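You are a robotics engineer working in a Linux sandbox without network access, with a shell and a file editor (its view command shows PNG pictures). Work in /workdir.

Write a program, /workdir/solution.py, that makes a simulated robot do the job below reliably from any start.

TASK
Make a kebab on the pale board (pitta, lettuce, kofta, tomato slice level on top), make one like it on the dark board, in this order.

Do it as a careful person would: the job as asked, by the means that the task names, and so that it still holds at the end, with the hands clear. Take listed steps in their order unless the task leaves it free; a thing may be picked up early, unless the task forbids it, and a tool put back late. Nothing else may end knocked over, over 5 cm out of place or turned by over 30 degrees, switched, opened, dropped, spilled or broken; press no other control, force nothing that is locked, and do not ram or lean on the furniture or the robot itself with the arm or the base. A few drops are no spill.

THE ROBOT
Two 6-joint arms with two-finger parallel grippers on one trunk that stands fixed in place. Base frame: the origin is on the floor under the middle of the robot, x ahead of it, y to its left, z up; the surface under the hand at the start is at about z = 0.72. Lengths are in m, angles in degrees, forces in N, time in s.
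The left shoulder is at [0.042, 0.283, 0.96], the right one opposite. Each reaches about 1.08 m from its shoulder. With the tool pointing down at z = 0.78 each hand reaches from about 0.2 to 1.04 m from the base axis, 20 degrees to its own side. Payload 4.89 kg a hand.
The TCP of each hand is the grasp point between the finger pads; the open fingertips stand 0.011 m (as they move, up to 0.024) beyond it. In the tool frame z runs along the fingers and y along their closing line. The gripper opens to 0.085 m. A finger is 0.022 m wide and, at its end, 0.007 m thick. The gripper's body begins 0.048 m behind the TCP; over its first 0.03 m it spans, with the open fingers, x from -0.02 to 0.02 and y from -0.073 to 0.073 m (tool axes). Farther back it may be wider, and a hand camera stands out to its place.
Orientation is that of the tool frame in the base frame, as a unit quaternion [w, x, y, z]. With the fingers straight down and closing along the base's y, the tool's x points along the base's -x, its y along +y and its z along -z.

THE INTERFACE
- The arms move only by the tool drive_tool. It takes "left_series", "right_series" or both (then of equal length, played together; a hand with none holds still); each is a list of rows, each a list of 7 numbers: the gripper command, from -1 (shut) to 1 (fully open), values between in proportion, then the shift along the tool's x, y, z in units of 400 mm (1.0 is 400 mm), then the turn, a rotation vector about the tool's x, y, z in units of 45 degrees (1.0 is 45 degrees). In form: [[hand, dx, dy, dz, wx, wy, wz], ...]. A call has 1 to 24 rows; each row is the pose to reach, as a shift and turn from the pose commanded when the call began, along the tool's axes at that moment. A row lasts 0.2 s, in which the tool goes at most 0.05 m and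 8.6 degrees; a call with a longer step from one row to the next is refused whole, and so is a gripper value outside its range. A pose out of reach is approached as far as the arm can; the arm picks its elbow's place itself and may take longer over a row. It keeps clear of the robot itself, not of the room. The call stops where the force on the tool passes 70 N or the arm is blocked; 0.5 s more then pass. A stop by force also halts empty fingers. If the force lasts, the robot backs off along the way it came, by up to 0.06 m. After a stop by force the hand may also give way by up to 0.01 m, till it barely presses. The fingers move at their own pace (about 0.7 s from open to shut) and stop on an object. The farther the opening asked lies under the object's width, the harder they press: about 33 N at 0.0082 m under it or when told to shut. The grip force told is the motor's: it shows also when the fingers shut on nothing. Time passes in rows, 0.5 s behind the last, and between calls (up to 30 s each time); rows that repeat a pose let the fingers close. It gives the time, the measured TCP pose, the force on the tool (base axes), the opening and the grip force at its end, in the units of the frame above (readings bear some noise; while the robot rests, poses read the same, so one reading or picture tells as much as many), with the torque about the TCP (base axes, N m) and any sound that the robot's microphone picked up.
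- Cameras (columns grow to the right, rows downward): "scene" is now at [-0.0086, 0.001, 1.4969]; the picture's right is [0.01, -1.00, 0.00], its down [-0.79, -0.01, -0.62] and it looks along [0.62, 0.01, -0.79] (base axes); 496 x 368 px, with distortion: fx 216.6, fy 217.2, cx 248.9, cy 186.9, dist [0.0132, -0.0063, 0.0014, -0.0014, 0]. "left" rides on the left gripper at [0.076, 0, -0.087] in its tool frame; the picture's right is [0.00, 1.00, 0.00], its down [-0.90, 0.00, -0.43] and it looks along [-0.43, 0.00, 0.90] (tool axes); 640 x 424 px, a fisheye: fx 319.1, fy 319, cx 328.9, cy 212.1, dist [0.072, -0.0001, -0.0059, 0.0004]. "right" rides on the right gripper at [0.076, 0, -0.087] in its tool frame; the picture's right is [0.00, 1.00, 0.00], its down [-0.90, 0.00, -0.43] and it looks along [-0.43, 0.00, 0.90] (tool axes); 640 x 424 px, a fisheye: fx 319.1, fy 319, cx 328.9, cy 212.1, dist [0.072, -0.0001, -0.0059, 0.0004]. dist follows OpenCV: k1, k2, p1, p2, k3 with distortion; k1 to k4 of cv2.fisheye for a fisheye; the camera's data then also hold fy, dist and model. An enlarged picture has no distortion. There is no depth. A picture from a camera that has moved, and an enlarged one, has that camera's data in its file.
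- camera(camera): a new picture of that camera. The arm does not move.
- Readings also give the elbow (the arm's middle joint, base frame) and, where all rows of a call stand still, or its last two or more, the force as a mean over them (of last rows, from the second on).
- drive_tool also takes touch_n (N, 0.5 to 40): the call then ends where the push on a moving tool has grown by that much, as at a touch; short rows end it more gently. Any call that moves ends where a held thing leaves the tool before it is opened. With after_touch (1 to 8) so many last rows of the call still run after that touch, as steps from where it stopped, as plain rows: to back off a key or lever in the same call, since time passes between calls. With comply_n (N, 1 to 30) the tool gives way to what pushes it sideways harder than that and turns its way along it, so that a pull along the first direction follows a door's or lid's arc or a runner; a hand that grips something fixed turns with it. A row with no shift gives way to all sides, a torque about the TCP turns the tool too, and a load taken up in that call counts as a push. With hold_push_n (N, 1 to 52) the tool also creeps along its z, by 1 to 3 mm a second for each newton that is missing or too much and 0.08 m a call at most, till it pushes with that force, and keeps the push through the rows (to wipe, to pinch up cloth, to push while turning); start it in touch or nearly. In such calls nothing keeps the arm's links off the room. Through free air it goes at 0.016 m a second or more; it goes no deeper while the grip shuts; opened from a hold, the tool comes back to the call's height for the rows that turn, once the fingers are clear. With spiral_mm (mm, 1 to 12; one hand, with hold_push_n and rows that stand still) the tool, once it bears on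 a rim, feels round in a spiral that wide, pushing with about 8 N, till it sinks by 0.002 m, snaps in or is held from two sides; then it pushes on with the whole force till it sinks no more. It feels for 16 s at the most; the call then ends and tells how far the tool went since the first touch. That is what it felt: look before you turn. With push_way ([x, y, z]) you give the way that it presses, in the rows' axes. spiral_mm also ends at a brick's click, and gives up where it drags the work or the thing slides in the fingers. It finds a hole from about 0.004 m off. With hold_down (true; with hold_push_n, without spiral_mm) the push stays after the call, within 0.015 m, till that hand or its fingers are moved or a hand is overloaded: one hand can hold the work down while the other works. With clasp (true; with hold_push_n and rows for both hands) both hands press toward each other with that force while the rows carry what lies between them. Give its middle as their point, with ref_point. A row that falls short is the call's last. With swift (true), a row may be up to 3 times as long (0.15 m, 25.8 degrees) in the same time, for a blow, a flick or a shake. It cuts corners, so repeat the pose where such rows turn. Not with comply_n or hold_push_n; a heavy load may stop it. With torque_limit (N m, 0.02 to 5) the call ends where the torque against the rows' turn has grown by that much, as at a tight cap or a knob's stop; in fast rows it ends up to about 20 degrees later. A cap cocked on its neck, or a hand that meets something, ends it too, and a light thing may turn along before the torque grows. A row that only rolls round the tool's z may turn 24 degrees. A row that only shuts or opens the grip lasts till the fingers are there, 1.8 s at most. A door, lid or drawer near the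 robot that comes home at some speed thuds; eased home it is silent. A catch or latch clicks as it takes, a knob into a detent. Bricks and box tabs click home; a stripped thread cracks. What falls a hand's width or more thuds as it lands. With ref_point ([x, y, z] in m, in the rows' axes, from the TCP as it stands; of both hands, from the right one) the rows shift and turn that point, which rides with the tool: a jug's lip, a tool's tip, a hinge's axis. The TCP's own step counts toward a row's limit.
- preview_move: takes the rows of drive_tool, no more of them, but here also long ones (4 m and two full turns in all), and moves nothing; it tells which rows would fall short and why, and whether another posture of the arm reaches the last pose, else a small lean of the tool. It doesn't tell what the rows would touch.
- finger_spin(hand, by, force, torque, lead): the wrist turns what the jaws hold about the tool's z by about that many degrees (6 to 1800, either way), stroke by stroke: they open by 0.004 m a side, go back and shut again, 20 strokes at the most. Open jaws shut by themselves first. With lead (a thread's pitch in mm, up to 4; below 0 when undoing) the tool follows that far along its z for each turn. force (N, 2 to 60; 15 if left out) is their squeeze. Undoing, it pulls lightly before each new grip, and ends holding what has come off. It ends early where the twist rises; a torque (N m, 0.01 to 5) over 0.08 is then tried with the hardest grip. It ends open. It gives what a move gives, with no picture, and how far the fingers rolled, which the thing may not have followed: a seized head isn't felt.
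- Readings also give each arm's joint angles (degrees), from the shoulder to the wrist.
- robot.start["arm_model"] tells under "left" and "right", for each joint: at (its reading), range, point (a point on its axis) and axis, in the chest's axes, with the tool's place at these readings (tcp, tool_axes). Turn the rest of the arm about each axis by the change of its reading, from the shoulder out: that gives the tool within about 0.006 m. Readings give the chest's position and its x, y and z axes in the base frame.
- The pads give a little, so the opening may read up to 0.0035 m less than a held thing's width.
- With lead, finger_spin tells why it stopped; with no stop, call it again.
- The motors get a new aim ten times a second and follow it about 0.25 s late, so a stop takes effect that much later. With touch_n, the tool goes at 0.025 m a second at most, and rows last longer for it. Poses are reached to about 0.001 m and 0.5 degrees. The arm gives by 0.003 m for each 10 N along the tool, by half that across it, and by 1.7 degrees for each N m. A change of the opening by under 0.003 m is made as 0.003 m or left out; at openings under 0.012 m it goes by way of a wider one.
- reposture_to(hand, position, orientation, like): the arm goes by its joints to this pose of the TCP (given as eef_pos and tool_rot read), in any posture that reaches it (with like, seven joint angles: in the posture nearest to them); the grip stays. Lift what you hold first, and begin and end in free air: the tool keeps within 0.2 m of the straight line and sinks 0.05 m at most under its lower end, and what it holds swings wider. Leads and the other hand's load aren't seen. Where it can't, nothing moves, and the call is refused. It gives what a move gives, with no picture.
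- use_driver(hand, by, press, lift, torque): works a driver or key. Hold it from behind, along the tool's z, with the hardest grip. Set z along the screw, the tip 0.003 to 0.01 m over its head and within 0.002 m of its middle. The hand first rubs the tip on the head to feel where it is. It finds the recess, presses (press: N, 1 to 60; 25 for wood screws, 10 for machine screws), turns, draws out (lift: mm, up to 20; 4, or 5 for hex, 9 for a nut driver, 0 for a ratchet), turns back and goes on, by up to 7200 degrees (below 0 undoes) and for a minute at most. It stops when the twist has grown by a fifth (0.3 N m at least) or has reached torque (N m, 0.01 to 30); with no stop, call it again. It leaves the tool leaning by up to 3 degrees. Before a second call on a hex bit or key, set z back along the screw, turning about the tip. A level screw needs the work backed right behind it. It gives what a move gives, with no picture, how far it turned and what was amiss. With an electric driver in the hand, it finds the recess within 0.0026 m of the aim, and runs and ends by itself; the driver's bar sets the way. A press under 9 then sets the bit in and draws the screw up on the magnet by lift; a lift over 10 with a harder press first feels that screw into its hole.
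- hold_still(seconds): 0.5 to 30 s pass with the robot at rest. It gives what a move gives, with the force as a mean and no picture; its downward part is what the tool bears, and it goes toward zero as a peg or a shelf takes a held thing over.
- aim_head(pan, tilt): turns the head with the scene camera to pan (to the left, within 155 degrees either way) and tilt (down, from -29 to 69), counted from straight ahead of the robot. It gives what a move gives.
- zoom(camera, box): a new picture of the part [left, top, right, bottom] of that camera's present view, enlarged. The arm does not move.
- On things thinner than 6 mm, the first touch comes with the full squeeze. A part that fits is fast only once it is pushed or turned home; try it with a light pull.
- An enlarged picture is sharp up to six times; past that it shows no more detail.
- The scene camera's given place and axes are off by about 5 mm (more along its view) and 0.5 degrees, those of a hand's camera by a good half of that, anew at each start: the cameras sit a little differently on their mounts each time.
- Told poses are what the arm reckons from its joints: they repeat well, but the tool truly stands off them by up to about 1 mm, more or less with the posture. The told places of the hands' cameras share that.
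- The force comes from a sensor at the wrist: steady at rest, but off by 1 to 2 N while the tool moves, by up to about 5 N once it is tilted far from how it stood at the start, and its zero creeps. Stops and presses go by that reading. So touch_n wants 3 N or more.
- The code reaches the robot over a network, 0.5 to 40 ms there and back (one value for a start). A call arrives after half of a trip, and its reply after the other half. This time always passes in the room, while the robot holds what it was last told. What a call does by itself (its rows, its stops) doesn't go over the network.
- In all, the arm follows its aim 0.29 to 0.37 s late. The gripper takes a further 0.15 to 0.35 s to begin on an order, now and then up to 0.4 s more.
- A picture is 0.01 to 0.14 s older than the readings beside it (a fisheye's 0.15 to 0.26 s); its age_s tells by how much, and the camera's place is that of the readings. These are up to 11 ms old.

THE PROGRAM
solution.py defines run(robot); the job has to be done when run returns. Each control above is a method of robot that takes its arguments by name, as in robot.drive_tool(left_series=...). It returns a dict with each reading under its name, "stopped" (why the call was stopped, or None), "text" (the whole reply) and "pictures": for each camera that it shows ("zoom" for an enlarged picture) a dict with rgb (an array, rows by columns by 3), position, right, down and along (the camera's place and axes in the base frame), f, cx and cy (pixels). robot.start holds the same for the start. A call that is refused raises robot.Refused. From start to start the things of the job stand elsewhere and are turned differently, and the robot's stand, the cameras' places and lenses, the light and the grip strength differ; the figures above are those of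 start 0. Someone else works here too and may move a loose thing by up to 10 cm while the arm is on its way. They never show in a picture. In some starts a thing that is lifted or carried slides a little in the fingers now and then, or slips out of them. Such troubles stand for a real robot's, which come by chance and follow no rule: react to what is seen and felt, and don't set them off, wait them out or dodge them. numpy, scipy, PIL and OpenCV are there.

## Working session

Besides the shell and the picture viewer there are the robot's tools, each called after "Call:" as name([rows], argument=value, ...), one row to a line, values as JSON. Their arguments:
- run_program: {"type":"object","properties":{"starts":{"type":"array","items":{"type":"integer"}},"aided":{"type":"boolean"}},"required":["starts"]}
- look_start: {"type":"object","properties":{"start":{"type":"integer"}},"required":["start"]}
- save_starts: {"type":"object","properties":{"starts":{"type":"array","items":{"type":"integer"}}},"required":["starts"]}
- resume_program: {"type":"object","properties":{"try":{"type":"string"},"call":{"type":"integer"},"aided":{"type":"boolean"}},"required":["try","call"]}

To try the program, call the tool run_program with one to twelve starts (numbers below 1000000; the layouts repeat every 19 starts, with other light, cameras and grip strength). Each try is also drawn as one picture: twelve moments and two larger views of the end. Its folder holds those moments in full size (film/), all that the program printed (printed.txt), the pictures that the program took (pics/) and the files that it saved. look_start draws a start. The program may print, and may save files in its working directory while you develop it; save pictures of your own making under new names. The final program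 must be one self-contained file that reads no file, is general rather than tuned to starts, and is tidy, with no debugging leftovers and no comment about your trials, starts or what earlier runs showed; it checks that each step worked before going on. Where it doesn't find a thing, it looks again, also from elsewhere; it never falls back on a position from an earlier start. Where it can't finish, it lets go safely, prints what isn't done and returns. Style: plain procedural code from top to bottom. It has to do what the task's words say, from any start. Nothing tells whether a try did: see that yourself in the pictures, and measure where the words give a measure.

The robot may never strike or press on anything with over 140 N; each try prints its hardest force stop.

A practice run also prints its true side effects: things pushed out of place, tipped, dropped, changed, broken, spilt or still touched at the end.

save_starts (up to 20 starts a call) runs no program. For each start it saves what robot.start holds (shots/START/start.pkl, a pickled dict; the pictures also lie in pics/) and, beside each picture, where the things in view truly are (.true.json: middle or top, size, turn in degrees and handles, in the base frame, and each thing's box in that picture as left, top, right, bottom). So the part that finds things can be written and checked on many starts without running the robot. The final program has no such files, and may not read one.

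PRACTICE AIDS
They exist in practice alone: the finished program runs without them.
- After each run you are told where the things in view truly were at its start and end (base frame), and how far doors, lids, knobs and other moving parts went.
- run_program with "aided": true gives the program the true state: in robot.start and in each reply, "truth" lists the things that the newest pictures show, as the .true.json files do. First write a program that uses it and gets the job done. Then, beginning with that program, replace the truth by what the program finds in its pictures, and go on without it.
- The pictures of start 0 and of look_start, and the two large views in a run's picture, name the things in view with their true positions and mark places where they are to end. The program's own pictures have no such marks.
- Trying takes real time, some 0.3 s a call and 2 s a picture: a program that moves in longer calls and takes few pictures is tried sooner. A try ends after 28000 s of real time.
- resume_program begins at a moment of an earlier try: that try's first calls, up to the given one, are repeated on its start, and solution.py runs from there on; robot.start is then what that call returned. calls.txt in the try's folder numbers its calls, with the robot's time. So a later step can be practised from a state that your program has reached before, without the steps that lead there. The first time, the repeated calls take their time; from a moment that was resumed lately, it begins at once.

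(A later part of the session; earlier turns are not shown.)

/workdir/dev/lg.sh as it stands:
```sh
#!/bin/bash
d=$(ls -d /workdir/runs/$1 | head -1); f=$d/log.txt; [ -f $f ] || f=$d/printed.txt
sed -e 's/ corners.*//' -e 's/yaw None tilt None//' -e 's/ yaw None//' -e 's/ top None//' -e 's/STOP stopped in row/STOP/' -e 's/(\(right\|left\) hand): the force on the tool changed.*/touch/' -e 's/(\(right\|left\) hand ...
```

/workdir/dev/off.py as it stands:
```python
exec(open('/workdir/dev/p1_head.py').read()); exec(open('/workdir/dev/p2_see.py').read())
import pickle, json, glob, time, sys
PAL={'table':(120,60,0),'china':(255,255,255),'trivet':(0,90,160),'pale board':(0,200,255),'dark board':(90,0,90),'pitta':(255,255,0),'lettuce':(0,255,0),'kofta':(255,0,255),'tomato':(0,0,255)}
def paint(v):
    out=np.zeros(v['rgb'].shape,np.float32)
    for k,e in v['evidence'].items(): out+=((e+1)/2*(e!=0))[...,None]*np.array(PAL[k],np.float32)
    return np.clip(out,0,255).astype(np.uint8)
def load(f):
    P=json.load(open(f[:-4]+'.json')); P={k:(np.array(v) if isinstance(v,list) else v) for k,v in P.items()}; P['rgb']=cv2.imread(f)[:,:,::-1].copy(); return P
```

```bash
cd /workdir/dev; ls /workdir/runs | tail -30; ./lg.sh 016_start6 | head -260
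```

```text
006_start0
007_start0
008_start0
009_start0
011_start22
012_start0
013_start0
014_start3
014_start4
014_start9
015_start3
016_start1
016_start10
016_start11
016_start12
016_start13
016_start2
016_start3
016_start4
016_start5
016_start6
016_start7
016_start8
017_start7
018_start13
018_start7
019_start10
019_start12
019_start5
019_start8
 TRUTH t=0.0 warm pitta [0.507, 0.411, 0.751] top 0.755
 TRUTH t=0.0 warm pitta [0.786, 0.324, 0.751] top 0.755
 TRUTH t=0.0 leaf [0.648, -0.342, 0.732] yaw -102.0 tilt 0
 TRUTH t=0.0 leaf [0.745, -0.363, 0.732] yaw -102.0 tilt 2
 TRUTH t=0.0 lamb kofta [0.498, -0.312, 0.734] top 0.744
 TRUTH t=0.0 lamb kofta [0.567, -0.33, 0.733] top 0.743
 TRUTH t=0.0 tomato slice [0.776, 0.097, 0.729] top 0.733
 TRUTH t=0.0 tomato slice [0.768, 0.022, 0.729] top 0.733
 TRUTH t=0.0 pale board [0.548, 0.179, 0.729] yaw -107.0 tilt 0
 TRUTH t=0.0 dark board [0.589, -0.074, 0.729] yaw -97.0 tilt 0
 TRUTH t=0.0 white fillings tray [0.625, -0.339, 0.726] yaw -102.0 tilt 0
 TRUTH t=0.0 white tomato dish [0.772, 0.059, 0.724] yaw -96.0 tilt 0
 TRUTH t=0.0 slatted trivet [0.507, 0.41, 0.734] yaw -91.0 tilt 0
 TRUTH t=0.0 slatted trivet [0.786, 0.324, 0.734] yaw -66.0 tilt 0
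 mount_error: [-0.0008 -0.0004 0.001 ]
 mount_error: [-0.0008 -0.0036 0.0038]
 #1 t=3.6 l x10 p [0.4493, 0.5603, 1.0103] F [-0.1, 0.4, -0.3] w 0.0852 gf 0.0 
 #2 t=5.8 r x7 p [0.4494, -0.5596, 1.0111] F [-0.1, 0.2, 0.0] w 0.0852 gf 0.1 
 survey: 
 pitta [0.506 0.418] yaw 90 z 0.7480 fit 0.78 | err [-1. 7.] tz 0.751
 pitta [0.783 0.333] yaw 113 z 0.7480 fit 0.75 | err [-3. 9.] tz 0.751
 lettuce [ 0.649 -0.329] yaw 74 z 0.7240 fit 0.69 | err [ 1. 13.] tz 0.732 yaw -102.0
 lettuce [ 0.745 -0.349] yaw 74 z 0.7240 fit 0.70 | err [ 0. 14.] tz 0.732 yaw -102.0
 kofta [ 0.568 -0.313] yaw 79 z 0.7240 fit 0.53 | err [ 1. 17.] tz 0.733
 kofta [ 0.498 -0.298] yaw 77 z 0.7240 fit 0.47 | err [ 0. 14.] tz 0.734
 tomato [0.766 0.032] yaw 0 z 0.7240 fit 0.64 | err [-2. 10.] tz 0.729
 tomato [0.773 0.107] yaw 0 z 0.7240 fit 0.63 | err [-3. 10.] tz 0.729
 pale board [0.545 0.186] yaw 73 z 0.7200 fit 0.67 | err [-3. 7.] tz 0.729 yaw -107.0
 dark board [ 0.584 -0.063] yaw 82 z 0.7200 fit 0.74 | err [-5. 11.] tz 0.729 yaw -97.0
 #6 t=9.3 l x5 p [0.5358, 0.418, 0.8992] F [-0.1, -0.1, 0.3] w 0.0852 gf 0.1 
 spot: pitta [0.507 0.409] yaw 90 z 0.7480 fit 0.63 | err [ 0. -2.] tz 0.751
 inspect: pitta [0.507 0.409] yaw 90 z 0.7480 fit 0.63 | err [ 0. -2.] tz 0.751
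 #8 t=11.1 l x4 p [0.5372, 0.5238, 0.8307] F [-0.7, -0.3, 0.4] w 0.0852 gf 0.2 
 measure_rim: ((0.0875), (0.745))
 plan_drape: ((-40.0), 180)
 find_overhang: {rim: array([0.507 , 0.4965]), z: (0.745), azimuth: (270.0), slant: 0, radius: (0.0875), lean: (-40.0)}
 #11 t=13.6 l x8 p [0.5071, 0.5094, 0.7871] F [-0.5, 0.4, 1.4] w 0.0343 gf 0.2 
 #12 t=16.7 l x12 p [0.5067, 0.4874, 0.7574] F [-0.6, 1.1, 1.6] w 0.0343 gf 0.3 
 TRUTH t=16.7 warm pitta [0.507, 0.407, 0.751] top 0.756
 #13 t=18.3 l x1 p [0.5071, 0.4955, 0.7638] F [-0.5, -0.5, 1.3] w 0.0149 gf 0.4 
 #14 t=19.8 l x1 p [0.5072, 0.4955, 0.7648] F [-0.2, -0.6, 5.6] w 0.0055 gf 2.5 
 #15 t=20.7 l x1 p [0.5072, 0.4957, 0.7648] F [-0.6, -0.4, 5.8] w 0.0055 gf 3.3 
 scoop_pitta: True
 #16 t=24.6 l x16 p [0.507, 0.3902, 0.979] F [-0.1, 0.3, 0.0] w 0.0055 gf 0.0 
 TRUTH t=24.6 warm pitta [0.541, 0.384, 0.746] top 0.77
 plan_drape: ((-40.0), 180)
 #18 t=26.6 l x6 p [0.5445, 0.1858, 0.9792] F [-0.2, -0.2, 0.1] w 0.0055 gf 0.2 
 follow_stack: True pale board [0.547 0.177] yaw 73 z 0.7200 fit 0.67 | err [-1. -2.] tz 0.729 yaw -107.0
 plan_drape: ((-40.0), 180)
 #21 t=28.8 l x6 p [0.5269, 0.1119, 0.9731] F [-0.2, -0.6, 1.0] w 0.0055 gf 0.0 
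 #22 t=33.7 l x21 p [0.5734, 0.2641, 0.7623] F [-0.5, -0.5, 1.1] w 0.0055 gf 0.2 
 #23 t=35.3 l x1 p [0.5712, 0.256, 0.7686] F [-0.7, 0.2, 1.0] w 0.0223 gf 0.0 
 #24 t=36.6 l x3 p [0.5774, 0.2765, 0.7756] F [-0.6, -0.3, 1.1] w 0.0223 gf 0.1 
 #25 t=37.9 l x3 p [0.5768, 0.2766, 0.8551] F [-1.1, -0.3, 0.9] w 0.0223 gf 0.0 
 #27 t=39.9 l x6 p [0.5757, 0.1681, 0.8888] F [-0.1, 0.1, 0.0] w 0.0852 gf 0.0 
 spot: None
 #29 t=41.4 l x3 p [0.5752, 0.1684, 0.9892] F [-0.7, -0.1, 0.2] w 0.0852 gf 0.0 
 spot: None
 inspect: None
 #31 t=44.5 l x10 p [0.4493, 0.5601, 1.0108] F [0.1, -0.6, 0.1] w 0.0852 gf 0.0 
 spot: pitta [0.783 0.333] yaw 113 z 0.7480 fit 0.75 | err [-3. 9.] tz 0.751
 search: pitta [0.783 0.333] yaw 113 z 0.7480 fit 0.75 | err [-3. 9.] tz 0.751
 #35 t=48.6 l x10 p [0.8109, 0.3458, 0.8991] F [-0.2, 0.4, 0.1] w 0.0852 gf 0.1 
 spot: pitta [0.785 0.323] yaw 114 z 0.7480 fit 0.63 | err [-1. -1.] tz 0.751
 inspect: pitta [0.785 0.323] yaw 114 z 0.7480 fit 0.63 | err [-1. -1.] tz 0.751
 #37 t=51.3 l x4 p [0.7651, 0.4398, 0.831] F [0.3, -0.3, -0.2] w 0.0852 gf 0.0 
 measure_rim: ((0.0865), (0.749))
 plan_drape: ((-40.0), 180)
 find_overhang: {rim: array([0.7498, 0.402 ]), z: (0.749), azimuth: (294.0), slant: 0, radius: (0.0865), lean: (-40.0)}
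 #40 t=53.8 l x8 p [0.7453, 0.4129, 0.7918] F [-0.3, 0.9, 0.9] w 0.0341 gf 0.0 
 #41 t=56.9 l x12 p [0.7538, 0.3936, 0.7619] F [-0.8, 1.3, 0.3] w 0.0341 gf 0.1 
 #42 t=58.5 l x1 p [0.7503, 0.4007, 0.7671] F [-0.4, 0.6, 0.4] w 0.0139 gf 0.1 
 #43 t=59.8 l x1 p [0.7503, 0.4007, 0.7672] F [-0.6, 0.4, 0.8] w 0.0084 gf 0.2 
 #44 t=60.9 l x1 p [0.7504, 0.4009, 0.7679] F [0.1, -0.2, 3.4] w 0.0024 gf 6.4 
 scoop_pitta: True
 #45 t=65.7 l x16 p [0.7932, 0.3056, 0.9784] F [-0.6, -0.2, -0.2] w 0.0017 gf 4.5 
 TRUTH t=65.7 warm pitta [0.793, 0.307, 0.863] top 0.974
 plan_drape: ((-40.0), 180)
 #47 t=68.1 l x8 p [0.5472, 0.1777, 0.9781] F [0.0, 0.1, 0.0] w 0.0017 gf 4.8 
 TRUTH t=68.1 warm pitta [0.547, 0.172, 0.863] top 0.974
 follow_stack: True pale board [0.545 0.178] yaw 73 z 0.7200 fit 0.67 | err [-3. -1.] tz 0.729 yaw -107.0
 TRUTH t=None warm pitta [0.554, 0.18, 0.864] top 0.974
 plan_drape: ((-40.0), 180)
 #50 t=70.2 l x6 p [0.5252, 0.1141, 0.9725] F [0.0, -0.1, 0.5] w 0.0017 gf 5.3 
 TRUTH t=70.2 warm pitta [0.524, 0.094, 0.864] top 0.969
 #51 t=75.2 l x21 p [0.5713, 0.2642, 0.7621] F [-0.3, 0.1, 1.3] w 0.0017 gf 5.5 
 TRUTH t=75.2 warm pitta [0.55, 0.186, 0.743] top 0.759
 #52 t=76.8 l x1 p [0.5689, 0.2565, 0.7685] F [-0.3, -0.3, 0.6] w 0.0221 gf 0.1 
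 #53 t=78.1 l x3 p [0.5753, 0.2771, 0.7743] F [-0.9, -0.5, 1.0] w 0.0221 gf 0.1 
 #54 t=79.4 l x3 p [0.5747, 0.2772, 0.8546] F [-0.3, -0.8, 0.0] w 0.0221 gf 0.2 
 TRUTH t=79.4 warm pitta [0.558, 0.2, 0.757] top 0.827
 #56 t=81.3 l x6 p [0.5738, 0.1693, 0.8888] F [-0.2, 0.5, 0.7] w 0.0852 gf 0.0 
 TRUTH t=81.3 warm pitta [0.562, 0.2, 0.741] top 0.745
 spot: pitta [0.56 0.198] yaw 66 z 0.7380 fit 0.50 | err [-2. -2.] tz 0.741
 inspect: pitta [0.56 0.198] yaw 66 z 0.7380 fit 0.50 | err [-2. -2.] tz 0.741
 plan_drape: ((-40.0), 180)
 choose_pinch: {rim: array([0.5944, 0.2752]), z: 0.738, azimuth: (246.0), slant: 0, radius: (0.0845), lean: (-1.0), cost: (-0.09135454576426011), flat: True}
 #59 t=83.4 l x5 p [0.5875, 0.2602, 0.7944] F [-0.4, 0.6, 0.2] w 0.0403 gf 0.1 
 #60 t=86.2 l x18 p [0.588, 0.2597, 0.7622] F [-0.2, 0.1, 2.7] w 0.0403 gf 0.1 STOP 11 touch
 #61 t=88.3 l x1 p [0.5882, 0.2606, 0.7649] F [-0.3, 0.6, 4.4] w 0.0007 gf 3.6 {hold_push_n: 3} 
 TRUTH t=88.3 warm pitta [0.565, 0.206, 0.741] top 0.747
 pinch_pitta: True
 #62 t=91.7 l x13 p [0.551, 0.1793, 0.9777] F [-0.4, -0.4, -0.9] w 0.0005 gf 3.2 
 TRUTH t=91.7 warm pitta [0.545, 0.167, 0.846] top 0.955
 plan_drape: ((-40.0), 180)
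 #64 t=92.7 l x1 p [0.5449, 0.1788, 0.9775] F [0.5, -0.2, -0.3] w 0.0005 gf 3.6 
 TRUTH t=92.7 warm pitta [0.551, 0.17, 0.843] top 0.955
 follow_stack: True pale board [0.547 0.179] yaw 73 z 0.7200 fit 0.67 | err [-1. 0.] tz 0.729 yaw -107.0
 TRUTH t=None warm pitta [0.56, 0.181, 0.843] top 0.955
 plan_drape: ((-40.0), 180)
 #67 t=94.9 l x6 p [0.528, 0.117, 0.9725] F [-0.6, -0.7, 0.5] w 0.0005 gf 3.6 
 TRUTH t=94.9 warm pitta [0.53, 0.097, 0.843] top 0.955
 #68 t=98.7 l x15 p [0.5721, 0.2629, 0.7613] F [-0.7, -0.6, 1.5] w 0.0005 gf 3.4 
 TRUTH t=98.7 warm pitta [0.551, 0.173, 0.741] top 0.745
 #69 t=100.3 l x1 p [0.5674, 0.2474, 0.7724] F [0.0, 0.0, 0.6] w 0.0401 gf 0.0 
 #70 t=102.5 l x3 p [0.5737, 0.2672, 0.779] F [-0.2, -0.5, 0.4] w 0.0401 gf 0.1 
 #71 t=103.8 l x3 p [0.5737, 0.2678, 0.8589] F [-0.5, -0.2, -0.2] w 0.0401 gf 0.1 
 #73 t=105.8 l x6 p [0.5757, 0.1696, 0.8886] F [-0.4, -0.1, -0.2] w 0.0852 gf 0.0 
 spot: pitta [0.55 0.169] yaw 75 z 0.7380 fit 0.68 | err [-1. -3.] tz 0.741
 inspect: pitta [0.55 0.169] yaw 75 z 0.7380 fit 0.68 | err [-1. -3.] tz 0.741
 lies_right: True
 add_layer: True
 #75 t=108.7 l x10 p [0.4493, 0.56, 1.0091] F [-0.2, 0.2, -0.3] w 0.0852 gf 0.2 
 #77 t=111.4 r x10 p [0.657, -0.2997, 0.8344] F [-0.3, 0.0, 0.0] w 0.0852 gf 0.1 
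 spot: lettuce [ 0.651 -0.343] yaw 78 z 0.7240 fit 0.84 | err [ 3. -1.] tz 0.732 yaw -102.0
 inspect: lettuce [ 0.651 -0.343] yaw 78 z 0.7240 fit 0.84 | err [ 3. -1.] tz 0.732 yaw -102.0
 choose_grip: {cost: -0.16, along: -0.038, turn: 0.0, width: 0.063, across: 0.0, opening: 0.079}
 #79 t=113.2 r x5 p [0.6425, -0.3804, 0.7771] F [-0.6, 0.1, 0.0] w 0.0792 gf 0.1 
 spot: lettuce [ 0.649 -0.346] yaw 78 z 0.7240 fit 0.81 | err [ 1. -4.] tz 0.732 yaw -102.0
 #81 t=114.3 r x1 p [0.6408, -0.3833, 0.7592] F [-0.4, 0.0, 0.1] w 0.0792 gf 0.1 
 #82 t=116.9 r x11 p [0.6406, -0.3834, 0.737] F [-0.6, 0.5, 1.2] w 0.0792 gf 0.3 STOP 11 touch
 #83 t=117.8 r x1 p [0.6407, -0.3832, 0.7441] F [-0.3, 0.5, -0.5] w 0.0792 gf 0.1 
 #84 t=119.2 r x1 p [0.6407, -0.3832, 0.7442] F [-0.4, 0.4, -0.2] w 0.0636 gf 0.3 
 #85 t=121.2 r x1 p [0.6408, -0.3832, 0.7445] F [-0.3, 0.4, 2.0] w 0.0619 gf 3.7 
 pick_filling: lettuce [ 0.649 -0.346] yaw 78 z 0.7239 fit 0.81 | err [-0. -3.] tz 0.732 yaw -102.0
 #86 t=126.0 r x16 p [0.678, 0.1655, 0.8381] F [-0.8, 0.5, -0.1] w 0.0619 gf 2.7 
 TRUTH t=126.0 leaf [0.688, 0.206, 0.826] yaw -104.0 tilt 1
 follow_stack: True pitta [0.55 0.169] yaw 75 z 0.7380 fit 0.68 | err [-1. -3.] tz 0.741
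 slid: None
 #88 t=129.1 r x6 p [0.5396, 0.1328, 0.788] F [-0.4, 0.2, 0.0] w 0.0612 gf 2.6 
 TRUTH t=129.1 leaf [0.55, 0.174, 0.773] yaw -105.0 tilt 3
 #89 t=131.0 r x6 p [0.5398, 0.1328, 0.7661] F [-0.5, 0.6, 0.0] w 0.0612 gf 2.6 
 TRUTH t=131.0 leaf [0.55, 0.175, 0.752] yaw -105.0 tilt 3
 #90 t=132.3 r x1 p [0.5398, 0.1327, 0.7661] F [-0.1, 0.6, -0.2] w 0.0749 gf 0.0 
 #91 t=133.6 r x3 p [0.5398, 0.1326, 0.7961] F [-0.4, 0.2, -0.4] w 0.0749 gf 0.1 
 #93 t=135.8 r x4 p [0.5569, 0.198, 0.8561] F [-0.7, -0.3, 0.1] w 0.0852 gf 0.1 
 spot: lettuce [0.551 0.171] yaw 75 z 0.7450 fit 0.84 | err [ 1. -3.] tz 0.751 yaw -105.0
 inspect: lettuce [0.551 0.171] yaw 75 z 0.7450 fit 0.84 | err [ 1. -3.] tz 0.751 yaw -105.0
 lies_right: True
 add_layer: True
 #96 t=139.0 r x11 p [0.5736, -0.2834, 0.8346] F [0.0, 0.4, -0.2] w 0.0852 gf 0.0 
 spot: kofta [ 0.569 -0.327] yaw 79 z 0.7240 fit 0.59 | err [2. 3.] tz 0.733
 inspect: kofta [ 0.569 -0.327] yaw 79 z 0.7240 fit 0.59 | err [2. 3.] tz 0.733
 choose_grip: {cost: -0.16, along: 0.0, turn: 0.0, width: 0.042, across: 0.0, opening: 0.058}
 #98 t=140.6 r x4 p [0.5691, -0.3273, 0.7835] F [-0.2, -0.2, 0.3] w 0.0583 gf 0.1 
 spot: kofta [ 0.569 -0.328] yaw 79 z 0.7240 fit 0.61 | err [2. 2.] tz 0.733
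 #100 t=141.7 r x1 p [0.5691, -0.3281, 0.7654] F [0.0, 0.6, 0.3] w 0.0583 gf 0.0 
 #101 t=144.3 r x11 p [0.5689, -0.328, 0.743] F [0.0, 0.2, 1.0] w 0.0583 gf 0.0 STOP 10 touch
 #102 t=145.2 r x1 p [0.5687, -0.328, 0.7512] F [-0.6, 0.1, -0.2] w 0.0583 gf 0.0 
 #103 t=146.7 r x1 p [0.5687, -0.328, 0.7515] F [-0.3, 0.5, 0.1] w 0.036 gf 1.4 
 #104 t=148.2 r x1 p [0.5687, -0.328, 0.7514] F [-0.2, 0.2, 0.6] w 0.0336 gf 3.2 
 pick_filling: kofta [ 0.569 -0.328] yaw 79 z 0.7238 fit 0.61 | err [1. 3.] tz 0.733
 #105 t=152.1 r x15 p [0.6783, 0.1684, 0.8434] F [0.1, 0.4, -0.8] w 0.0331 gf 2.2 
 TRUTH t=152.1 lamb kofta [0.677, 0.166, 0.818] top 0.834
 follow_stack: True lettuce [0.551 0.171] yaw 75 z 0.7450 fit 0.84 | err [ 1. -3.] tz 0.751 yaw -105.0
 slid: None
 #107 t=154.2 r x6 p [0.5501, 0.171, 0.8003] F [-0.4, -0.2, -0.3] w 0.0331 gf 3.2 
 TRUTH t=154.2 lamb kofta [0.549, 0.168, 0.775] top 0.791
 #108 t=156.1 r x6 p [0.55, 0.1709, 0.7783] F [0.1, 0.3, -0.1] w 0.0331 gf 2.8 
 TRUTH t=156.1 lamb kofta [0.549, 0.169, 0.758] top 0.769
 #109 t=157.4 r x1 p [0.55, 0.1709, 0.7784] F [-0.4, 0.5, 0.6] w 0.0533 gf 0.2 
 #110 t=158.8 r x3 p [0.5502, 0.1711, 0.8081] F [-0.3, -0.1, -1.1] w 0.0533 gf 0.0 
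 #112 t=160.8 r x3 p [0.5575, 0.1999, 0.8611] F [-0.8, -0.6, -0.1] w 0.0852 gf 0.0 
 spot: kofta [0.55 0.168] yaw 73 z 0.7495 fit 0.55 | err [ 0. -1.] tz 0.756
 inspect: kofta [0.55 0.168] yaw 73 z 0.7495 fit 0.55 | err [ 0. -1.] tz 0.756
 lies_right: True
 add_layer: True
 #115 t=163.7 r x10 p [0.7954, 0.0328, 0.8349] F [-1.7, 0.4, 0.1] w 0.0852 gf 0.0 
 spot: tomato [0.769 0.021] yaw 0 z 0.7240 fit 0.91 | err [ 1. -1.] tz 0.729
 inspect: tomato [0.769 0.021] yaw 0 z 0.7240 fit 0.91 | err [ 1. -1.] tz 0.729
 choose_grip: {cost: -0.16, along: 0.0, turn: 0.0, width: 0.045, across: 0.0, opening: 0.061}
 #117 t=165.2 r x3 p [0.7685, 0.022, 0.783] F [-0.3, -0.5, 0.9] w 0.0612 gf 0.0 
 spot: tomato [0.769 0.022] yaw 0 z 0.7240 fit 0.88 | err [1. 0.] tz 0.729
 #119 t=166.2 r x1 p [0.7683, 0.023, 0.7647] F [0.0, 0.1, 0.4] w 0.0612 gf 0.1 
 #120 t=168.8 r x11 p [0.7686, 0.0229, 0.7423] F [-0.4, 0.4, 1.0] w 0.0612 gf 0.0 STOP 11 touch
 #121 t=169.7 r x1 p [0.7682, 0.0217, 0.7471] F [-0.8, 0.0, -0.3] w 0.0612 gf 0.1 
 #122 t=171.0 r x1 p [0.7683, 0.0217, 0.7474] F [-0.5, 0.3, 0.2] w 0.0432 gf 0.9 
 #123 t=173.1 r x1 p [0.7686, 0.0215, 0.7476] F [-0.6, -0.3, -0.2] w 0.0408 gf 3.1 
 pick_filling: tomato [0.769 0.022] yaw 0 z 0.7238 fit 0.88 | err [1. 0.] tz 0.729
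 #124 t=176.4 r x13 p [0.6354, 0.1732, 0.8418] F [-0.1, 0.4, -0.3] w 0.0408 gf 3.5 
 TRUTH t=176.4 tomato slice [0.635, 0.173, 0.821] top 0.827
 follow_stack: True kofta [0.55 0.168] yaw 73 z 0.7495 fit 0.55 | err [ 0. -1.] tz 0.756
 slid: None
 #126 t=178.1 r x4 p [0.5493, 0.1682, 0.8142] F [0.0, 0.3, -0.3] w 0.0408 gf 3.5 
 TRUTH t=178.1 tomato slice [0.549, 0.169, 0.793] top 0.799
 #127 t=180.0 r x6 p [0.5497, 0.1682, 0.7919] F [-0.7, 0.8, 0.5] w 0.0408 gf 2.8 
 TRUTH t=180.0 tomato slice [0.55, 0.169, 0.771] top 0.777
 #128 t=181.3 r x1 p [0.5496, 0.1682, 0.7918] F [-0.4, 0.9, 0.7] w 0.0557 gf 0.0 
 #129 t=182.6 r x3 p [0.5497, 0.1681, 0.8217] F [0.0, -0.1, -0.7] w 0.0557 gf 0.1 
 #131 t=183.9 r x3 p [0.5577, 0.1963, 0.8777] F [-0.2, 0.1, -0.5] w 0.0852 gf 0.0 
 spot: tomato [0.55 0.168] yaw 0 z 0.7675 fit 0.81 | err [ 0. -1.] tz 0.77
 inspect: tomato [0.55 0.168] yaw 0 z 0.7675 fit 0.81 | err [ 0. -1.] tz 0.77
 lies_right: True
 add_layer: True
 #133 t=188.5 r x18 p [0.4468, -0.5603, 1.0079] F [-0.8, 0.3, 0.3] w 0.0852 gf 0.1 
 #135 t=191.4 l x10 p [0.8092, 0.3431, 0.8979] F [-0.5, 0.1, -0.4] w 0.0852 gf 0.1 
 spot: None
 #137 t=193.0 l x3 p [0.8096, 0.3442, 0.9978] F [-0.2, 0.3, 0.2] w 0.0852 gf 0.1 
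 spot: None
 inspect: None
 #139 t=196.2 l x10 p [0.4491, 0.5602, 1.0085] F [0.1, -0.1, 0.3] w 0.0852 gf 0.1 
 spot: None
 #142 t=198.8 l x7 p [0.4184, 0.2999, 0.9815] F [0.2, 0.3, 0.0] w 0.0852 gf 0.1 
 spot: pitta [0.537 0.397] yaw 77 z 0.7200 fit 0.35 | err [-4. 13.] tz 0.744
 search: pitta [0.537 0.397] yaw 77 z 0.7200 fit 0.35 | err [-4. 13.] tz 0.744
 #145 t=200.7 l x5 p [0.5643, 0.3891, 0.87] F [-0.2, 0.1, 0.3] w 0.0852 gf 0.0 
 spot: pitta [0.535 0.385] yaw 58 z 0.7200 fit 0.33 | err [-6. 1.] tz 0.744
 inspect: pitta [0.535 0.385] yaw 58 z 0.7200 fit 0.33 | err [-6. 1.] tz 0.744
 plan_drape: ((-40.0), 180)
 choose_pinch: {rim: array([0.5798, 0.4567]), z: 0.72, azimuth: (238.0), slant: 0, radius: (0.0845), lean: (-1.0), cost: (-0.0848048096156426), flat: True}
 #148 t=202.6 l x5 p [0.5692, 0.4407, 0.7767] F [0.8, 0.0, 0.3] w 0.0403 gf 0.1 
 #149 t=203.9 l x18 p [0.5691, 0.4409, 0.77] F [0.2, -0.6, 1.4] w 0.0403 gf 0.8 STOP 4 touch
 #150 t=205.4 l x1 p [0.5689, 0.4404, 0.7717] F [-1.1, -0.2, 3.1] w 0.0053 gf 0.2 {hold_push_n: 3} 
 TRUTH t=205.4 warm pitta [0.547, 0.394, 0.744] top 0.771
 TRUTH t=205.4 slatted trivet [0.515, 0.424, 0.736] yaw -91.0 tilt 4
 #151 t=207.0 l x1 p [0.569, 0.4411, 0.772] F [0.5, 0.8, 2.7] w 0.0103 gf 0.0 
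 #152 t=208.3 l x1 p [0.5689, 0.4408, 0.7709] F [0.0, -0.1, 0.3] w 0.0403 gf 0.0 
 TRUTH t=208.3 warm pitta [0.538, 0.386, 0.743] top 0.769
 TRUTH t=208.3 slatted trivet [0.507, 0.418, 0.734] yaw -93.0 tilt 0
 pinch_pitta: False
 #154 t=210.1 l x5 p [0.5602, 0.3686, 0.8703] F [-0.5, 0.0, 0.2] w 0.0852 gf 0.0 
 spot: pitta [0.529 0.389] yaw 53 z 0.7200 fit 0.36 | err [-9. 2.] tz 0.743
 inspect: pitta [0.529 0.389] yaw 53 z 0.7200 fit 0.36 | err [-9. 2.] tz 0.743
 plan_drape: ((40.0), 0)
 choose_pinch: {rim: array([0.4781, 0.3215]), z: 0.72, azimuth: (53.0), slant: 0, radius: (0.0845), lean: (1.0), cost: (0.08007643906731121), flat: True}
 #157 t=212.1 l x5 p [0.4886, 0.3352, 0.7764] F [-0.2, 0.5, 0.3] w 0.0403 gf 0.1 
 #158 t=213.3 l x18 p [0.4887, 0.3354, 0.7724] F [-0.3, 0.3, 1.9] w 0.0403 gf 0.3 STOP 3 touch
 #159 t=214.8 l x1 p [0.4882, 0.3356, 0.7722] F [-0.1, -0.3, 0.2] w 0.0048 gf 0.2 {hold_push_n: 3} 
 #160 t=216.4 l x1 p [0.4882, 0.3355, 0.7724] F [-0.4, -0.5, 0.2] w 0.0108 gf 0.1 
 #161 t=217.9 l x1 p [0.4882, 0.3355, 0.7721] F [-0.6, -0.5, 1.2] w 0.0403 gf 0.0 
 TRUTH t=217.9 slatted trivet [0.509, 0.422, 0.734] yaw -93.0 tilt 0
 pinch_pitta: False
 #163 t=219.7 l x5 p [0.5535, 0.3707, 0.8707] F [-0.5, 0.1, 0.0] w 0.0852 gf 0.1 
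 spot: None
 #165 t=221.2 l x3 p [0.5534, 0.371, 0.9709] F [0.0, -0.4, 0.1] w 0.0852 gf 0.0 
 spot: None
 inspect: None
 #167 t=223.2 l x6 p [0.4507, 0.5597, 1.0107] F [0.2, -0.3, 0.3] w 0.0852 gf 0.0 
 spot: None
 #170 t=225.9 l x7 p [0.4207, 0.2995, 0.9807] F [-0.4, -0.3, 0.3] w 0.0852 gf 0.1 
 spot: None
 #172 t=228.3 l x7 p [0.7204, 0.2995, 0.9807] F [0.2, 0.3, 0.1] w 0.0852 gf 0.1 
 spot: None
 #174 t=231.6 l x7 p [0.7205, 0.0004, 0.9803] F [0.0, 0.5, 0.0] w 0.0852 gf 0.0 
 spot: None
 #176 t=234.9 l x7 p [0.4204, -0.0001, 0.9805] F [0.5, 0.3, -0.3] w 0.0852 gf 0.0 
 spot: None
 #178 t=238.5 l x13 p [0.4506, 0.5594, 1.0104] F [-0.4, 0.3, 0.3] w 0.0852 gf 0.0 
 #179 t=240.4 r x6 p [0.4189, -0.2998, 0.9805] F [-0.5, 0.1, 0.2] w 0.0852 gf 0.1 
 spot: None
```

```bash
cd /workdir/dev; ls /workdir/runs/016_start6 /workdir/runs/016_start6/pics | head -120; cat mont.py pv.py
```

```text
/workdir/runs/016_start6:
calls.txt
film
film.png
pics
printed.txt
solution.py
view004.pkl
view007.pkl
view009.pkl
view019.pkl
view028.pkl
view030.pkl
view033.pkl
view036.pkl
view038.pkl
view048.pkl
view057.pkl
view065.pkl
view074.pkl
view078.pkl
view080.pkl
view087.pkl
view094.pkl
view097.pkl
view099.pkl
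view106.pkl
view113.pkl
view116.pkl
view118.pkl
view125.pkl
view132.pkl
view136.pkl
view138.pkl
view141.pkl
view143.pkl
view146.pkl
view155.pkl
view164.pkl
view166.pkl
view169.pkl
view171.pkl
view173.pkl
view175.pkl
view177.pkl
view180.pkl
view182.pkl
view184.pkl
view186.pkl

/workdir/runs/016_start6/pics:
000_left.json
000_left.png
000_right.json
000_right.png
000_scene.json
000_scene.png
004_scene.json
004_scene.png
005_zoom.json
005_zoom.png
008_left.json
008_left.png
011_left.json
011_left.png
023_left.json
023_left.png
034_left.json
034_left.png
036_left.json
036_left.png
038_scene.json
038_scene.png
039_zoom.json
039_zoom.png
042_left.json
042_left.png
045_left.json
045_left.png
057_left.json
057_left.png
068_left.json
068_left.png
077_left.json
077_left.png
089_left.json
089_left.png
094_right.json
094_right.png
096_right.json
096_right.png
105_right.json
105_right.png
113_right.json
113_right.png
116_right.json
116_right.png
119_right.json
119_right.png
127_right.json
127_right.png
135_right.json
135_right.png
138_right.json
138_right.png
141_right.json
141_right.png
149_right.json
149_right.png
156_right.json
156_right.png
161_left.json
161_left.png
163_left.json
163_left.png
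165_scene.json
165_scene.png
166_zoom.json
166_zoom.png
168_left.json
import sys, cv2, numpy as np, os
out=sys.argv[1]; cols=int(sys.argv[2]); W=int(sys.argv[3]); fs=sys.argv[4:]
ims=[]
for f in fs:
    im=cv2.imread(f); H=int(W*0.7); s=min(W/im.shape[1],H/im.shape[0])
    im=cv2.resize(im,None,fx=s,fy=s,interpolation=cv2.INTER_AREA if s<1 else cv2.INTER_CUBIC)[:H,:W]
    c=np.zeros((H,W,3),np.uint8); c[:im.shape[0],:im.shape[1]]=im
    p=f.split('/'); lab=(p[-3] if len(p)>2 else '')+' '+os.path.basename(f)[:-4]
    cv2.putText(c,lab,(3,14),0,0.45,(0,255,255),1); ims.append(c)
while len(ims)%cols: ims.append(ims[0]*0)
cv2.imwrite(out,np.vstack([np.hstack(ims[i:i+cols]) for i in range(0,len(ims),cols)]))
exec(open('/workdir/dev/off.py').read())
# pv.py rundir cols names... : picture beside its classification
d=sys.argv[1]; cols=int(sys.argv[2]); ims=[]
for n in sys.argv[3:]:
    f=glob.glob(f'{d}/pics/{int(n):03d}_*.png')[0]; P=load(f); cam=f[:-4].split('_')[-1]
    v=classify(P)
    im=cv2.resize(np.hstack([P['rgb'][...,::-1],paint(v)]),(960,318),interpolation=cv2.INTER_AREA); cv2.putText(im,n,(3,14),0,.5,(0,255,255),1); ims.append(im)
while len(ims)%cols: ims.append(ims[0]*0)
cv2.imwrite('/tmp/a.png',np.vstack([np.hstack(ims[i:i+cols]) for i in range(0,len(ims),cols)]))
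```

```bash
cd /workdir/dev; for s in 1 2 3 4 5 6 7 8 10 11 12 13; do echo "== $s"; ./lg.sh 016_start$s | awk '/find_overhang/{p=1} p{print} /follow_stack|inspect/{p=0}' | grep -v "plan_drape\|follow_stack" | sed -e 's/p \[[^]]*\] //' -e 's/find_overhang: {rim: array([^)]*), //' | cut -c1-110 | grep -v "x8\|x9\|x7\|x6" ; done | head -230
```

```text
== 1
 z: (0.742), azimuth: (305.0), slant: 0, radius: (0.0895), lean: (-40.0)}
 #13 t=15.7 l x12 F [-0.8, 0.2, 2.8] w 0.0344 gf 0.4 STOP 12 touch
 #14 t=17.4 l x5 F [-0.6, -1.1, -0.1] w 0.034 gf 0.1 
 scoop_pitta: False
 spot: pitta [0.483 0.402] yaw 125 z 0.7480 fit 0.58 | err [-1. -1.] tz 0.751
 inspect: pitta [0.483 0.402] yaw 125 z 0.7480 fit 0.58 | err [-1. -1.] tz 0.751
 z: (0.748), azimuth: (305.0), slant: 0, radius: (0.0785), lean: (-40.0)}
 #23 t=26.3 l x12 F [-0.7, -0.4, -0.2] w 0.034 gf 0.0 
 #24 t=27.7 l x1 F [-0.4, -1.3, -0.1] w 0.0141 gf 0.0 
 #25 t=28.9 l x1 F [-0.2, -1.1, 0.0] w 0.008 gf 0.1 
 #26 t=29.9 l x1 F [-0.4, -0.9, 1.6] w 0.0025 gf 6.9 
 scoop_pitta: True
 #27 t=33.9 l x16 F [0.2, 0.2, -1.2] w 0.0015 gf 6.2 
 TRUTH t=33.9 warm pitta [0.505, 0.374, 0.864] top 0.969
 #28 preview left hand would fall short: row 2 (row 2: the arm would meet the robots body; short by 0.111 m an
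 #30 t=38.5 l x20 F [0.0, 0.2, -1.0] w 0.0015 gf 6.3 
 TRUTH t=38.5 warm pitta [0.429, 0.215, 0.861] top 0.967
 z: (0.748), azimuth: (279.0), slant: 0, radius: (0.088), lean: (-40.0)}
 #112 t=148.4 l x12 F [-0.9, -1.5, 0.1] w 0.034 gf 0.0 
 #113 t=149.8 l x1 F [-0.6, -1.7, 0.0] w 0.0141 gf 0.4 
 #114 t=151.0 l x1 F [-0.6, -1.7, 0.3] w 0.0084 gf 0.8 
 #115 t=152.2 l x1 F [-0.4, -2.1, 0.5] w 0.0021 gf 6.4 
 scoop_pitta: True
 #116 t=156.0 l x16 F [0.1, -0.3, -0.9] w 0.0015 gf 6.0 
 TRUTH t=156.0 warm pitta [0.777, 0.349, 0.858] top 0.969
 #118 t=159.4 l x14 F [0.6, 0.2, -0.5] w 0.0015 gf 5.4 
 TRUTH t=159.4 warm pitta [0.447, -0.007, 0.857] top 0.968
== 2
 z: (0.749), azimuth: (236.0), slant: 0, radius: (0.088), lean: (-40.0)}
 #12 t=18.2 l x12 F [2.4, 2.0, 1.0] w 0.0339 gf 0.0 
 #13 t=19.8 l x1 F [2.0, 1.3, 1.0] w 0.0139 gf 0.1 
 #14 t=21.1 l x1 F [2.1, 1.2, 0.8] w 0.0081 gf 0.3 
 #15 t=22.2 l x1 F [1.6, 0.8, 1.9] w 0.0017 gf 13.1 
 scoop_pitta: True
 #16 t=26.2 l x16 F [0.0, -0.4, -0.8] w 0.0012 gf 12.6 
 TRUTH t=26.2 warm pitta [0.791, 0.32, 0.863] top 0.971
 #18 t=28.9 l x10 F [-0.1, 0.4, -0.4] w 0.0012 gf 12.6 
 TRUTH t=28.9 warm pitta [0.486, 0.238, 0.86] top 0.97
 z: (0.746), azimuth: (291.0), slant: 0, radius: (0.0875), lean: (-40.0)}
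 #118 t=161.4 l x12 F [1.8, 1.9, 1.5] w 0.0339 gf 0.1 
 #119 t=163.0 l x1 F [2.2, 1.7, 1.8] w 0.0139 gf 0.0 
 #120 t=164.3 l x1 F [3.0, 1.7, 2.5] w 0.0087 gf 0.7 
 #121 t=165.6 l x1 F [3.0, 1.2, 3.5] w 0.0017 gf 9.1 
 scoop_pitta: True
 #122 t=169.5 l x16 F [0.5, -0.6, -1.2] w 0.0012 gf 9.0 
 TRUTH t=169.5 warm pitta [0.544, 0.446, 0.859] top 0.966
 #124 t=173.5 l x15 F [-0.3, -0.1, -0.2] w 0.0012 gf 9.0 
 TRUTH t=173.5 warm pitta [0.673, -0.029, 0.858] top 0.965
== 3
 z: (0.748), azimuth: (239.0), slant: 0, radius: (0.088), lean: (-40.0)}
 #12 t=19.2 l x12 F [0.7, 0.2, 0.7] w 0.0343 gf 0.1 
 #13 t=20.7 l x1 F [1.2, -0.1, 0.5] w 0.0135 gf 0.1 
 #14 t=22.6 l x1 F [0.5, -0.9, 1.9] w 0.0013 gf 20.0 
 scoop_pitta: True
 #15 t=23.5 l x16 F [1.4, -0.1, 0.9] w 0.0112 gf 0.1 STOP 2 LOST
 spot: pitta [0.7448 0.1929] yaw 59 z 0.7480 fit 0.54 | err [-2.2 -0.1] tz 0.751
 #19 t=27.0 l x2 F [0.4, 0.1, 0.5] w 0.0851 gf 0.0 
 spot: pitta [0.7438 0.1909] yaw 59 z 0.7480 fit 0.54 | err [-3.2 -2.1] tz 0.751
 inspect: pitta [0.7438 0.1909] yaw 59 z 0.7480 fit 0.54 | err [-3.2 -2.1] tz 0.751
 z: (0.746), azimuth: (239.0), slant: 0, radius: (0.086), lean: (-40.0)}
 #25 t=34.2 l x12 F [1.5, 0.4, 0.9] w 0.034 gf 0.0 
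 #26 t=35.7 l x1 F [0.9, 0.1, 1.2] w 0.0139 gf 0.2 
 #27 t=37.0 l x1 F [0.9, -0.5, 1.7] w 0.0079 gf 0.1 
 #28 t=38.3 l x1 F [0.5, -0.7, 3.7] w 0.0017 gf 14.2 
 scoop_pitta: True
 #29 t=42.3 l x16 F [0.1, 0.4, -0.8] w 0.0013 gf 13.8 
 TRUTH t=42.3 warm pitta [0.732, 0.171, 0.864] top 0.972
 TRUTH t=44.6 warm pitta [0.493, 0.027, 0.863] top 0.971
 z: (0.736), azimuth: (292.0), slant: 32, radius: (0.0765), lean: (-40.0)}
 #110 t=147.3 l x12 F [-1.0, 0.3, 3.4] w 0.0343 gf 0.5 
 #111 t=148.8 l x1 F [-0.2, -0.9, 1.5] w 0.0145 gf 0.1 
 #112 t=154.5 l x1 F [-0.4, -0.6, 1.6] w 0.0089 gf 0.0 
 #113 t=155.7 l x1 F [-0.5, -0.8, 1.4] w 0.0013 gf 7.6 
 scoop_pitta: True
 #114 t=159.6 l x16 F [0.0, 0.3, -1.2] w 0.0007 gf 7.7 
 TRUTH t=159.6 warm pitta [0.569, 0.187, 0.864] top 0.971
 #116 t=162.9 l x13 F [0.3, 0.1, -0.7] w 0.0007 gf 7.7 
 TRUTH t=162.9 warm pitta [0.541, -0.255, 0.861] top 0.97
== 4
 z: (0.749), azimuth: (238.0), slant: 0, radius: (0.0875), lean: (-40.0)}
 #12 t=17.0 l x12 F [1.8, -0.2, -2.3] w 0.0346 gf 0.1 
 #13 t=18.5 l x1 F [1.1, -0.8, -2.3] w 0.0144 gf 0.4 
 #14 t=19.7 l x1 F [1.4, -1.2, -1.8] w 0.0067 gf 0.5 
 #15 t=20.6 l x1 F [1.2, -1.4, -1.8] w 0.0067 gf 0.3 
 #16 t=21.6 l x1 F [1.3, -1.3, -2.1] w 0.0013 gf 19.4 
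 scoop_pitta: True
 #17 t=25.5 l x16 F [0.4, 0.2, -0.9] w 0.0013 gf 19.1 
 TRUTH t=25.5 warm pitta [0.567, 0.392, 0.862] top 0.969
 #19 t=29.4 l x16 F [0.2, 0.5, -0.5] w 0.0013 gf 19.0 
 TRUTH t=29.4 warm pitta [0.62, 0.192, 0.859] top 0.969
 z: (0.752), azimuth: (57.0), slant: 0, radius: (0.086), lean: (40.0)}
 #151 t=160.6 l x12 F [-0.8, -0.5, 1.8] w 0.0346 gf 0.1 
 #152 t=162.1 l x1 F [-0.5, 0.1, 2.3] w 0.0134 gf 0.0 
 #153 t=167.7 l x1 F [-0.5, 0.3, 1.9] w 0.0093 gf 0.3 
 #154 t=169.0 l x1 F [-0.6, 0.6, 2.4] w 0.0016 gf 5.3 
 scoop_pitta: True
 #155 t=172.8 l x16 F [-0.4, 0.0, -0.2] w 0.0016 gf 4.9 
 TRUTH t=172.8 warm pitta [0.903, 0.402, 0.853] top 0.972
 #157 t=177.1 l x18 F [0.4, 0.4, 0.0] w 0.0016 gf 4.6 
 TRUTH t=177.1 warm pitta [0.473, -0.037, 0.848] top 0.97
== 5
 z: (0.751), azimuth: (264.0), slant: 0, radius: (0.0865), lean: (-40.0)}
 #12 t=18.2 l x12 F [1.9, 0.1, -2.0] w 0.0343 gf 0.1 
 #13 t=19.6 l x1 F [2.0, -0.4, -2.6] w 0.0144 gf 0.1 
 #14 t=25.2 l x1 F [1.8, -0.5, -2.4] w 0.009 gf 0.2 
 #15 t=26.4 l x1 F [2.0, -0.8, -2.0] w 0.0016 gf 6.1 
 scoop_pitta: True
 #16 t=31.1 l x16 F [0.3, 0.0, -0.1] w 0.0016 gf 6.0 
 TRUTH t=31.1 warm pitta [0.671, 0.336, 0.855] top 0.968
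 #18 t=34.1 l x11 F [0.2, 0.7, -0.5] w 0.0016 gf 4.9 
 TRUTH t=34.1 warm pitta [0.61, 0.161, 0.854] top 0.969
== 6
 z: (0.745), azimuth: (270.0), slant: 0, radius: (0.0875), lean: (-40.0)}
 #12 t=16.7 l x12 F [-0.6, 1.1, 1.6] w 0.0343 gf 0.3 
 TRUTH t=16.7 warm pitta [0.507, 0.407, 0.751] top 0.756
 #13 t=18.3 l x1 F [-0.5, -0.5, 1.3] w 0.0149 gf 0.4 
 #14 t=19.8 l x1 F [-0.2, -0.6, 5.6] w 0.0055 gf 2.5 
 #15 t=20.7 l x1 F [-0.6, -0.4, 5.8] w 0.0055 gf 3.3 
 scoop_pitta: True
 #16 t=24.6 l x16 F [-0.1, 0.3, 0.0] w 0.0055 gf 0.0 
 TRUTH t=24.6 warm pitta [0.541, 0.384, 0.746] top 0.77
 z: (0.749), azimuth: (294.0), slant: 0, radius: (0.0865), lean: (-40.0)}
 #41 t=56.9 l x12 F [-0.8, 1.3, 0.3] w 0.0341 gf 0.1 
 #42 t=58.5 l x1 F [-0.4, 0.6, 0.4] w 0.0139 gf 0.1 
 #43 t=59.8 l x1 F [-0.6, 0.4, 0.8] w 0.0084 gf 0.2 
 #44 t=60.9 l x1 F [0.1, -0.2, 3.4] w 0.0024 gf 6.4 
 scoop_pitta: True
 #45 t=65.7 l x16 F [-0.6, -0.2, -0.2] w 0.0017 gf 4.5 
 TRUTH t=65.7 warm pitta [0.793, 0.307, 0.863] top 0.974
 TRUTH t=68.1 warm pitta [0.547, 0.172, 0.863] top 0.974
== 7
 z: (0.745), azimuth: (270.0), slant: 0, radius: (0.089), lean: (-40.0)}
 #12 t=16.6 l x12 F [0.9, -1.1, 1.1] w 0.034 gf 0.3 
 TRUTH t=16.6 warm pitta [0.573, 0.471, 0.751] top 0.756
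 #13 t=18.2 l x1 F [1.0, -2.1, 2.0] w 0.0145 gf 0.4 
 #14 t=19.6 l x1 F [1.2, -2.2, 3.2] w 0.0089 gf 0.4 
 #15 t=21.7 l x1 F [1.3, -1.4, 2.8] w 0.0043 gf 0.6 
 #16 t=22.8 l x1 F [0.4, -1.1, 1.9] w 0.0 gf 12.4 
 TRUTH t=22.8 warm pitta [0.577, 0.47, 0.751] top 0.758
 TRUTH t=22.8 slatted trivet [0.574, 0.469, 0.734] yaw -91.0 tilt 0
 scoop_pitta: True
 #17 t=24.9 l x16 F [0.8, -0.8, 0.7] w 0.002 gf 0.0 STOP 8 LOST
 spot: pitta [0.5789 0.4672] yaw 83 z 0.7480 fit 0.72 | err [-1.1 -3.8] tz 0.751
 inspect: pitta [0.5789 0.4672] yaw 83 z 0.7480 fit 0.72 | err [-1.1 -3.8] tz 0.751
 z: (0.745), azimuth: (263.0), slant: 0, radius: (0.0845), lean: (-40.0)}
 #25 t=34.2 l x12 F [0.6, -0.9, 2.1] w 0.0343 gf 0.2 
 TRUTH t=34.2 warm pitta [0.579, 0.466, 0.752] top 0.759
 #26 t=35.9 l x1 F [0.7, -1.1, 2.6] w 0.0145 gf 0.5 
 #27 t=37.2 l x1 F [1.0, -1.9, 3.9] w 0.0096 gf 1.3 
 #28 t=38.8 l x1 F [0.7, -2.3, 6.8] w 0.0069 gf 2.4 
 #29 t=40.1 l x1 F [0.8, -2.5, 9.7] w 0.0017 gf 13.1 
 scoop_pitta: True
 #30 t=44.1 l x16 F [-0.9, -0.1, -0.5] w 0.0003 gf 11.3 
 TRUTH t=44.1 warm pitta [0.581, 0.449, 0.858] top 0.971
 TRUTH t=46.5 warm pitta [0.474, 0.189, 0.853] top 0.97
 TRUTH t=46.5 white tomato dish [0.786, 0.059, 0.724] yaw -80.0 tilt 0
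 TRUTH t=None warm pitta [0.475, 0.193, 0.852] top 0.97
 z: (0.751), azimuth: (298.0), slant: 0, radius: (0.0875), lean: (-40.0)}
 #144 t=190.3 l x12 F [0.2, -0.8, 0.3] w 0.034 gf 0.0 
 #145 t=192.0 l x1 F [0.7, -1.7, 0.4] w 0.0139 gf 0.2 
 #146 t=193.1 l x1 F [0.8, -1.6, 0.4] w 0.0059 gf 0.5 
 #147 t=194.0 l x1 F [0.7, -1.7, 0.3] w 0.0059 gf 1.2 
 #148 t=195.1 l x1 F [1.0, -2.3, 1.2] w 0.0013 gf 15.3 
 scoop_pitta: True
 #149 t=200.0 l x16 F [-0.5, 0.0, -0.7] w 0.0013 gf 15.0 
 TRUTH t=200.0 warm pitta [0.769, 0.4, 0.859] top 0.969
 #151 t=203.8 l x15 F [0.3, 0.5, -0.9] w 0.0013 gf 14.5 
 TRUTH t=203.8 warm pitta [0.508, -0.035, 0.857] top 0.968
== 8
 z: (0.753), azimuth: (286.0), slant: 0, radius: (0.086), lean: (-40.0)}
 #12 t=19.3 l x12 F [-0.2, -0.9, -0.2] w 0.0344 gf 0.0 
 #13 t=20.9 l x1 F [-0.6, -2.2, -0.7] w 0.0145 gf 0.2 
 #14 t=26.5 l x1 F [-0.6, -2.1, -0.6] w 0.0088 gf 0.0 
 #15 t=28.5 l x1 F [-0.6, -2.2, -0.5] w 0.0057 gf 0.5 
 #16 t=29.8 l x1 F [-0.3, -2.9, 0.2] w 0.0008 gf 19.8 
 scoop_pitta: True
 #17 t=33.9 l x16 F [0.8, -0.1, -0.9] w 0.0008 gf 19.9 
 TRUTH t=33.9 warm pitta [0.753, 0.21, 0.858] top 0.969
 TRUTH t=36.0 warm pitta [0.558, 0.079, 0.858] top 0.969
 z: (0.743), azimuth: (246.0), slant: 0, radius: (0.089), lean: (-40.0)}
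 #97 t=136.7 l x12 F [-0.9, -1.4, 0.9] w 0.0344 gf 0.8 STOP 12 touch
 #98 t=138.2 l x4 F [-0.9, -2.2, -1.3] w 0.034 gf 0.0 
 scoop_pitta: False
 spot: pitta [0.474 0.325] yaw 67 z 0.7480 fit 0.56 | err [ 0. -2.] tz 0.751
 inspect: pitta [0.474 0.325] yaw 67 z 0.7480 fit 0.56 | err [ 0. -2.] tz 0.751
 z: (0.747), azimuth: (247.0), slant: 0, radius: (0.082), lean: (-40.0)}
 #106 t=147.5 l x12 F [-0.8, -0.8, -1.9] w 0.0336 gf 0.0 
 TRUTH t=147.5 warm pitta [0.472, 0.323, 0.751] top 0.756
 #107 t=149.0 l x1 F [-2.4, -2.5, -0.9] w 0.0141 gf 0.2 
 #108 t=150.7 l x1 F [-2.2, -4.3, 2.4] w 0.0057 gf 4.1 
 scoop_pitta: True
 #109 t=154.8 l x16 F [-0.6, -0.6, -1.1] w 0.0027 gf 0.3 
 TRUTH t=154.8 warm pitta [0.468, 0.298, 0.848] top 0.965
 #111 t=158.2 l x14 F [-0.2, -0.4, -0.9] w 0.0027 gf 0.0 
 TRUTH t=158.2 warm pitta [0.451, -0.16, 0.842] top 0.964
== 10
 z: (0.748), azimuth: (244.0), slant: 0, radius: (0.088), lean: (-40.0)}
 #12 t=17.6 l x12 F [0.0, 0.1, -0.8] w 0.034 gf 0.0 
 #13 t=19.0 l x1 F [0.7, -0.9, -0.7] w 0.0139 gf 0.0 
 #14 t=20.1 l x1 F [-0.1, -1.3, 0.1] w 0.0063 gf 0.6 
 #15 t=20.9 l x1 F [0.3, -1.4, 0.0] w 0.0063 gf 0.6 
 #16 t=22.2 l x1 F [0.4, -1.2, 0.2] w 0.0003 gf 29.2 
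 scoop_pitta: True
 #17 t=26.2 l x16 F [0.8, 0.3, -1.0] w 0.0003 gf 29.5 
 TRUTH t=26.2 warm pitta [0.609, 0.397, 0.864] top 0.972
 TRUTH t=28.5 warm pitta [0.602, 0.19, 0.862] top 0.972
== 11
 z: (0.743), azimuth: (270.0), slant: 0, radius: (0.089), lean: (-40.0)}
 #13 t=16.9 l x12 F [-0.1, -1.1, 1.2] w 0.0339 gf 0.2 
 TRUTH t=16.9 warm pitta [0.551, 0.318, 0.751] top 0.757
 #14 t=18.5 l x1 F [-0.1, -3.4, 1.2] w 0.0143 gf 0.4 
 #15 t=19.8 l x1 F [0.1, -3.6, 2.9] w 0.0095 gf 0.9 
 #16 t=21.4 l x1 F [0.4, -1.2, 3.5] w 0.0059 gf 0.4 
 #17 t=23.1 l x1 F [0.3, -2.7, -1.0] w 0.002 gf 0.1 
 scoop_pitta: False
 spot: pitta [0.55 0.317] yaw 90 z 0.7480 fit 0.69 | err [-1. -3.] tz 0.751
 inspect: pitta [0.55 0.317] yaw 90 z 0.7480 fit 0.69 | err [-1. -3.] tz 0.751
 z: (0.746), azimuth: (270.0), slant: 0, radius: (0.083), lean: (-40.0)}
 #26 t=32.6 l x12 F [-0.1, -2.4, -1.4] w 0.0336 gf 0.1 
 #27 t=34.2 l x1 F [0.1, -3.3, -1.9] w 0.014 gf 0.5 
 #28 t=35.5 l x1 F [0.0, -3.7, -0.5] w 0.0081 gf 1.2 
 #29 t=36.6 l x1 F [-0.1, -5.0, 2.8] w 0.0017 gf 12.8 
 scoop_pitta: True
 #30 t=40.5 l x16 F [0.4, -0.2, -1.1] w 0.0011 gf 11.6 
 TRUTH t=40.5 warm pitta [0.553, 0.292, 0.872] top 0.973
 #31 preview left hand would fall short: row 2 (row 2: the arm would meet the robots body; short by 0.029 m an
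 #33 t=43.8 l x13 F [0.5, -0.6, -0.3] w 0.0011 gf 11.9 
 TRUTH t=43.8 warm pitta [0.32, 0.128, 0.872] top 0.974
 z: (0.744), azimuth: (288.0), slant: 0, radius: (0.0895), lean: (-40.0)}
```

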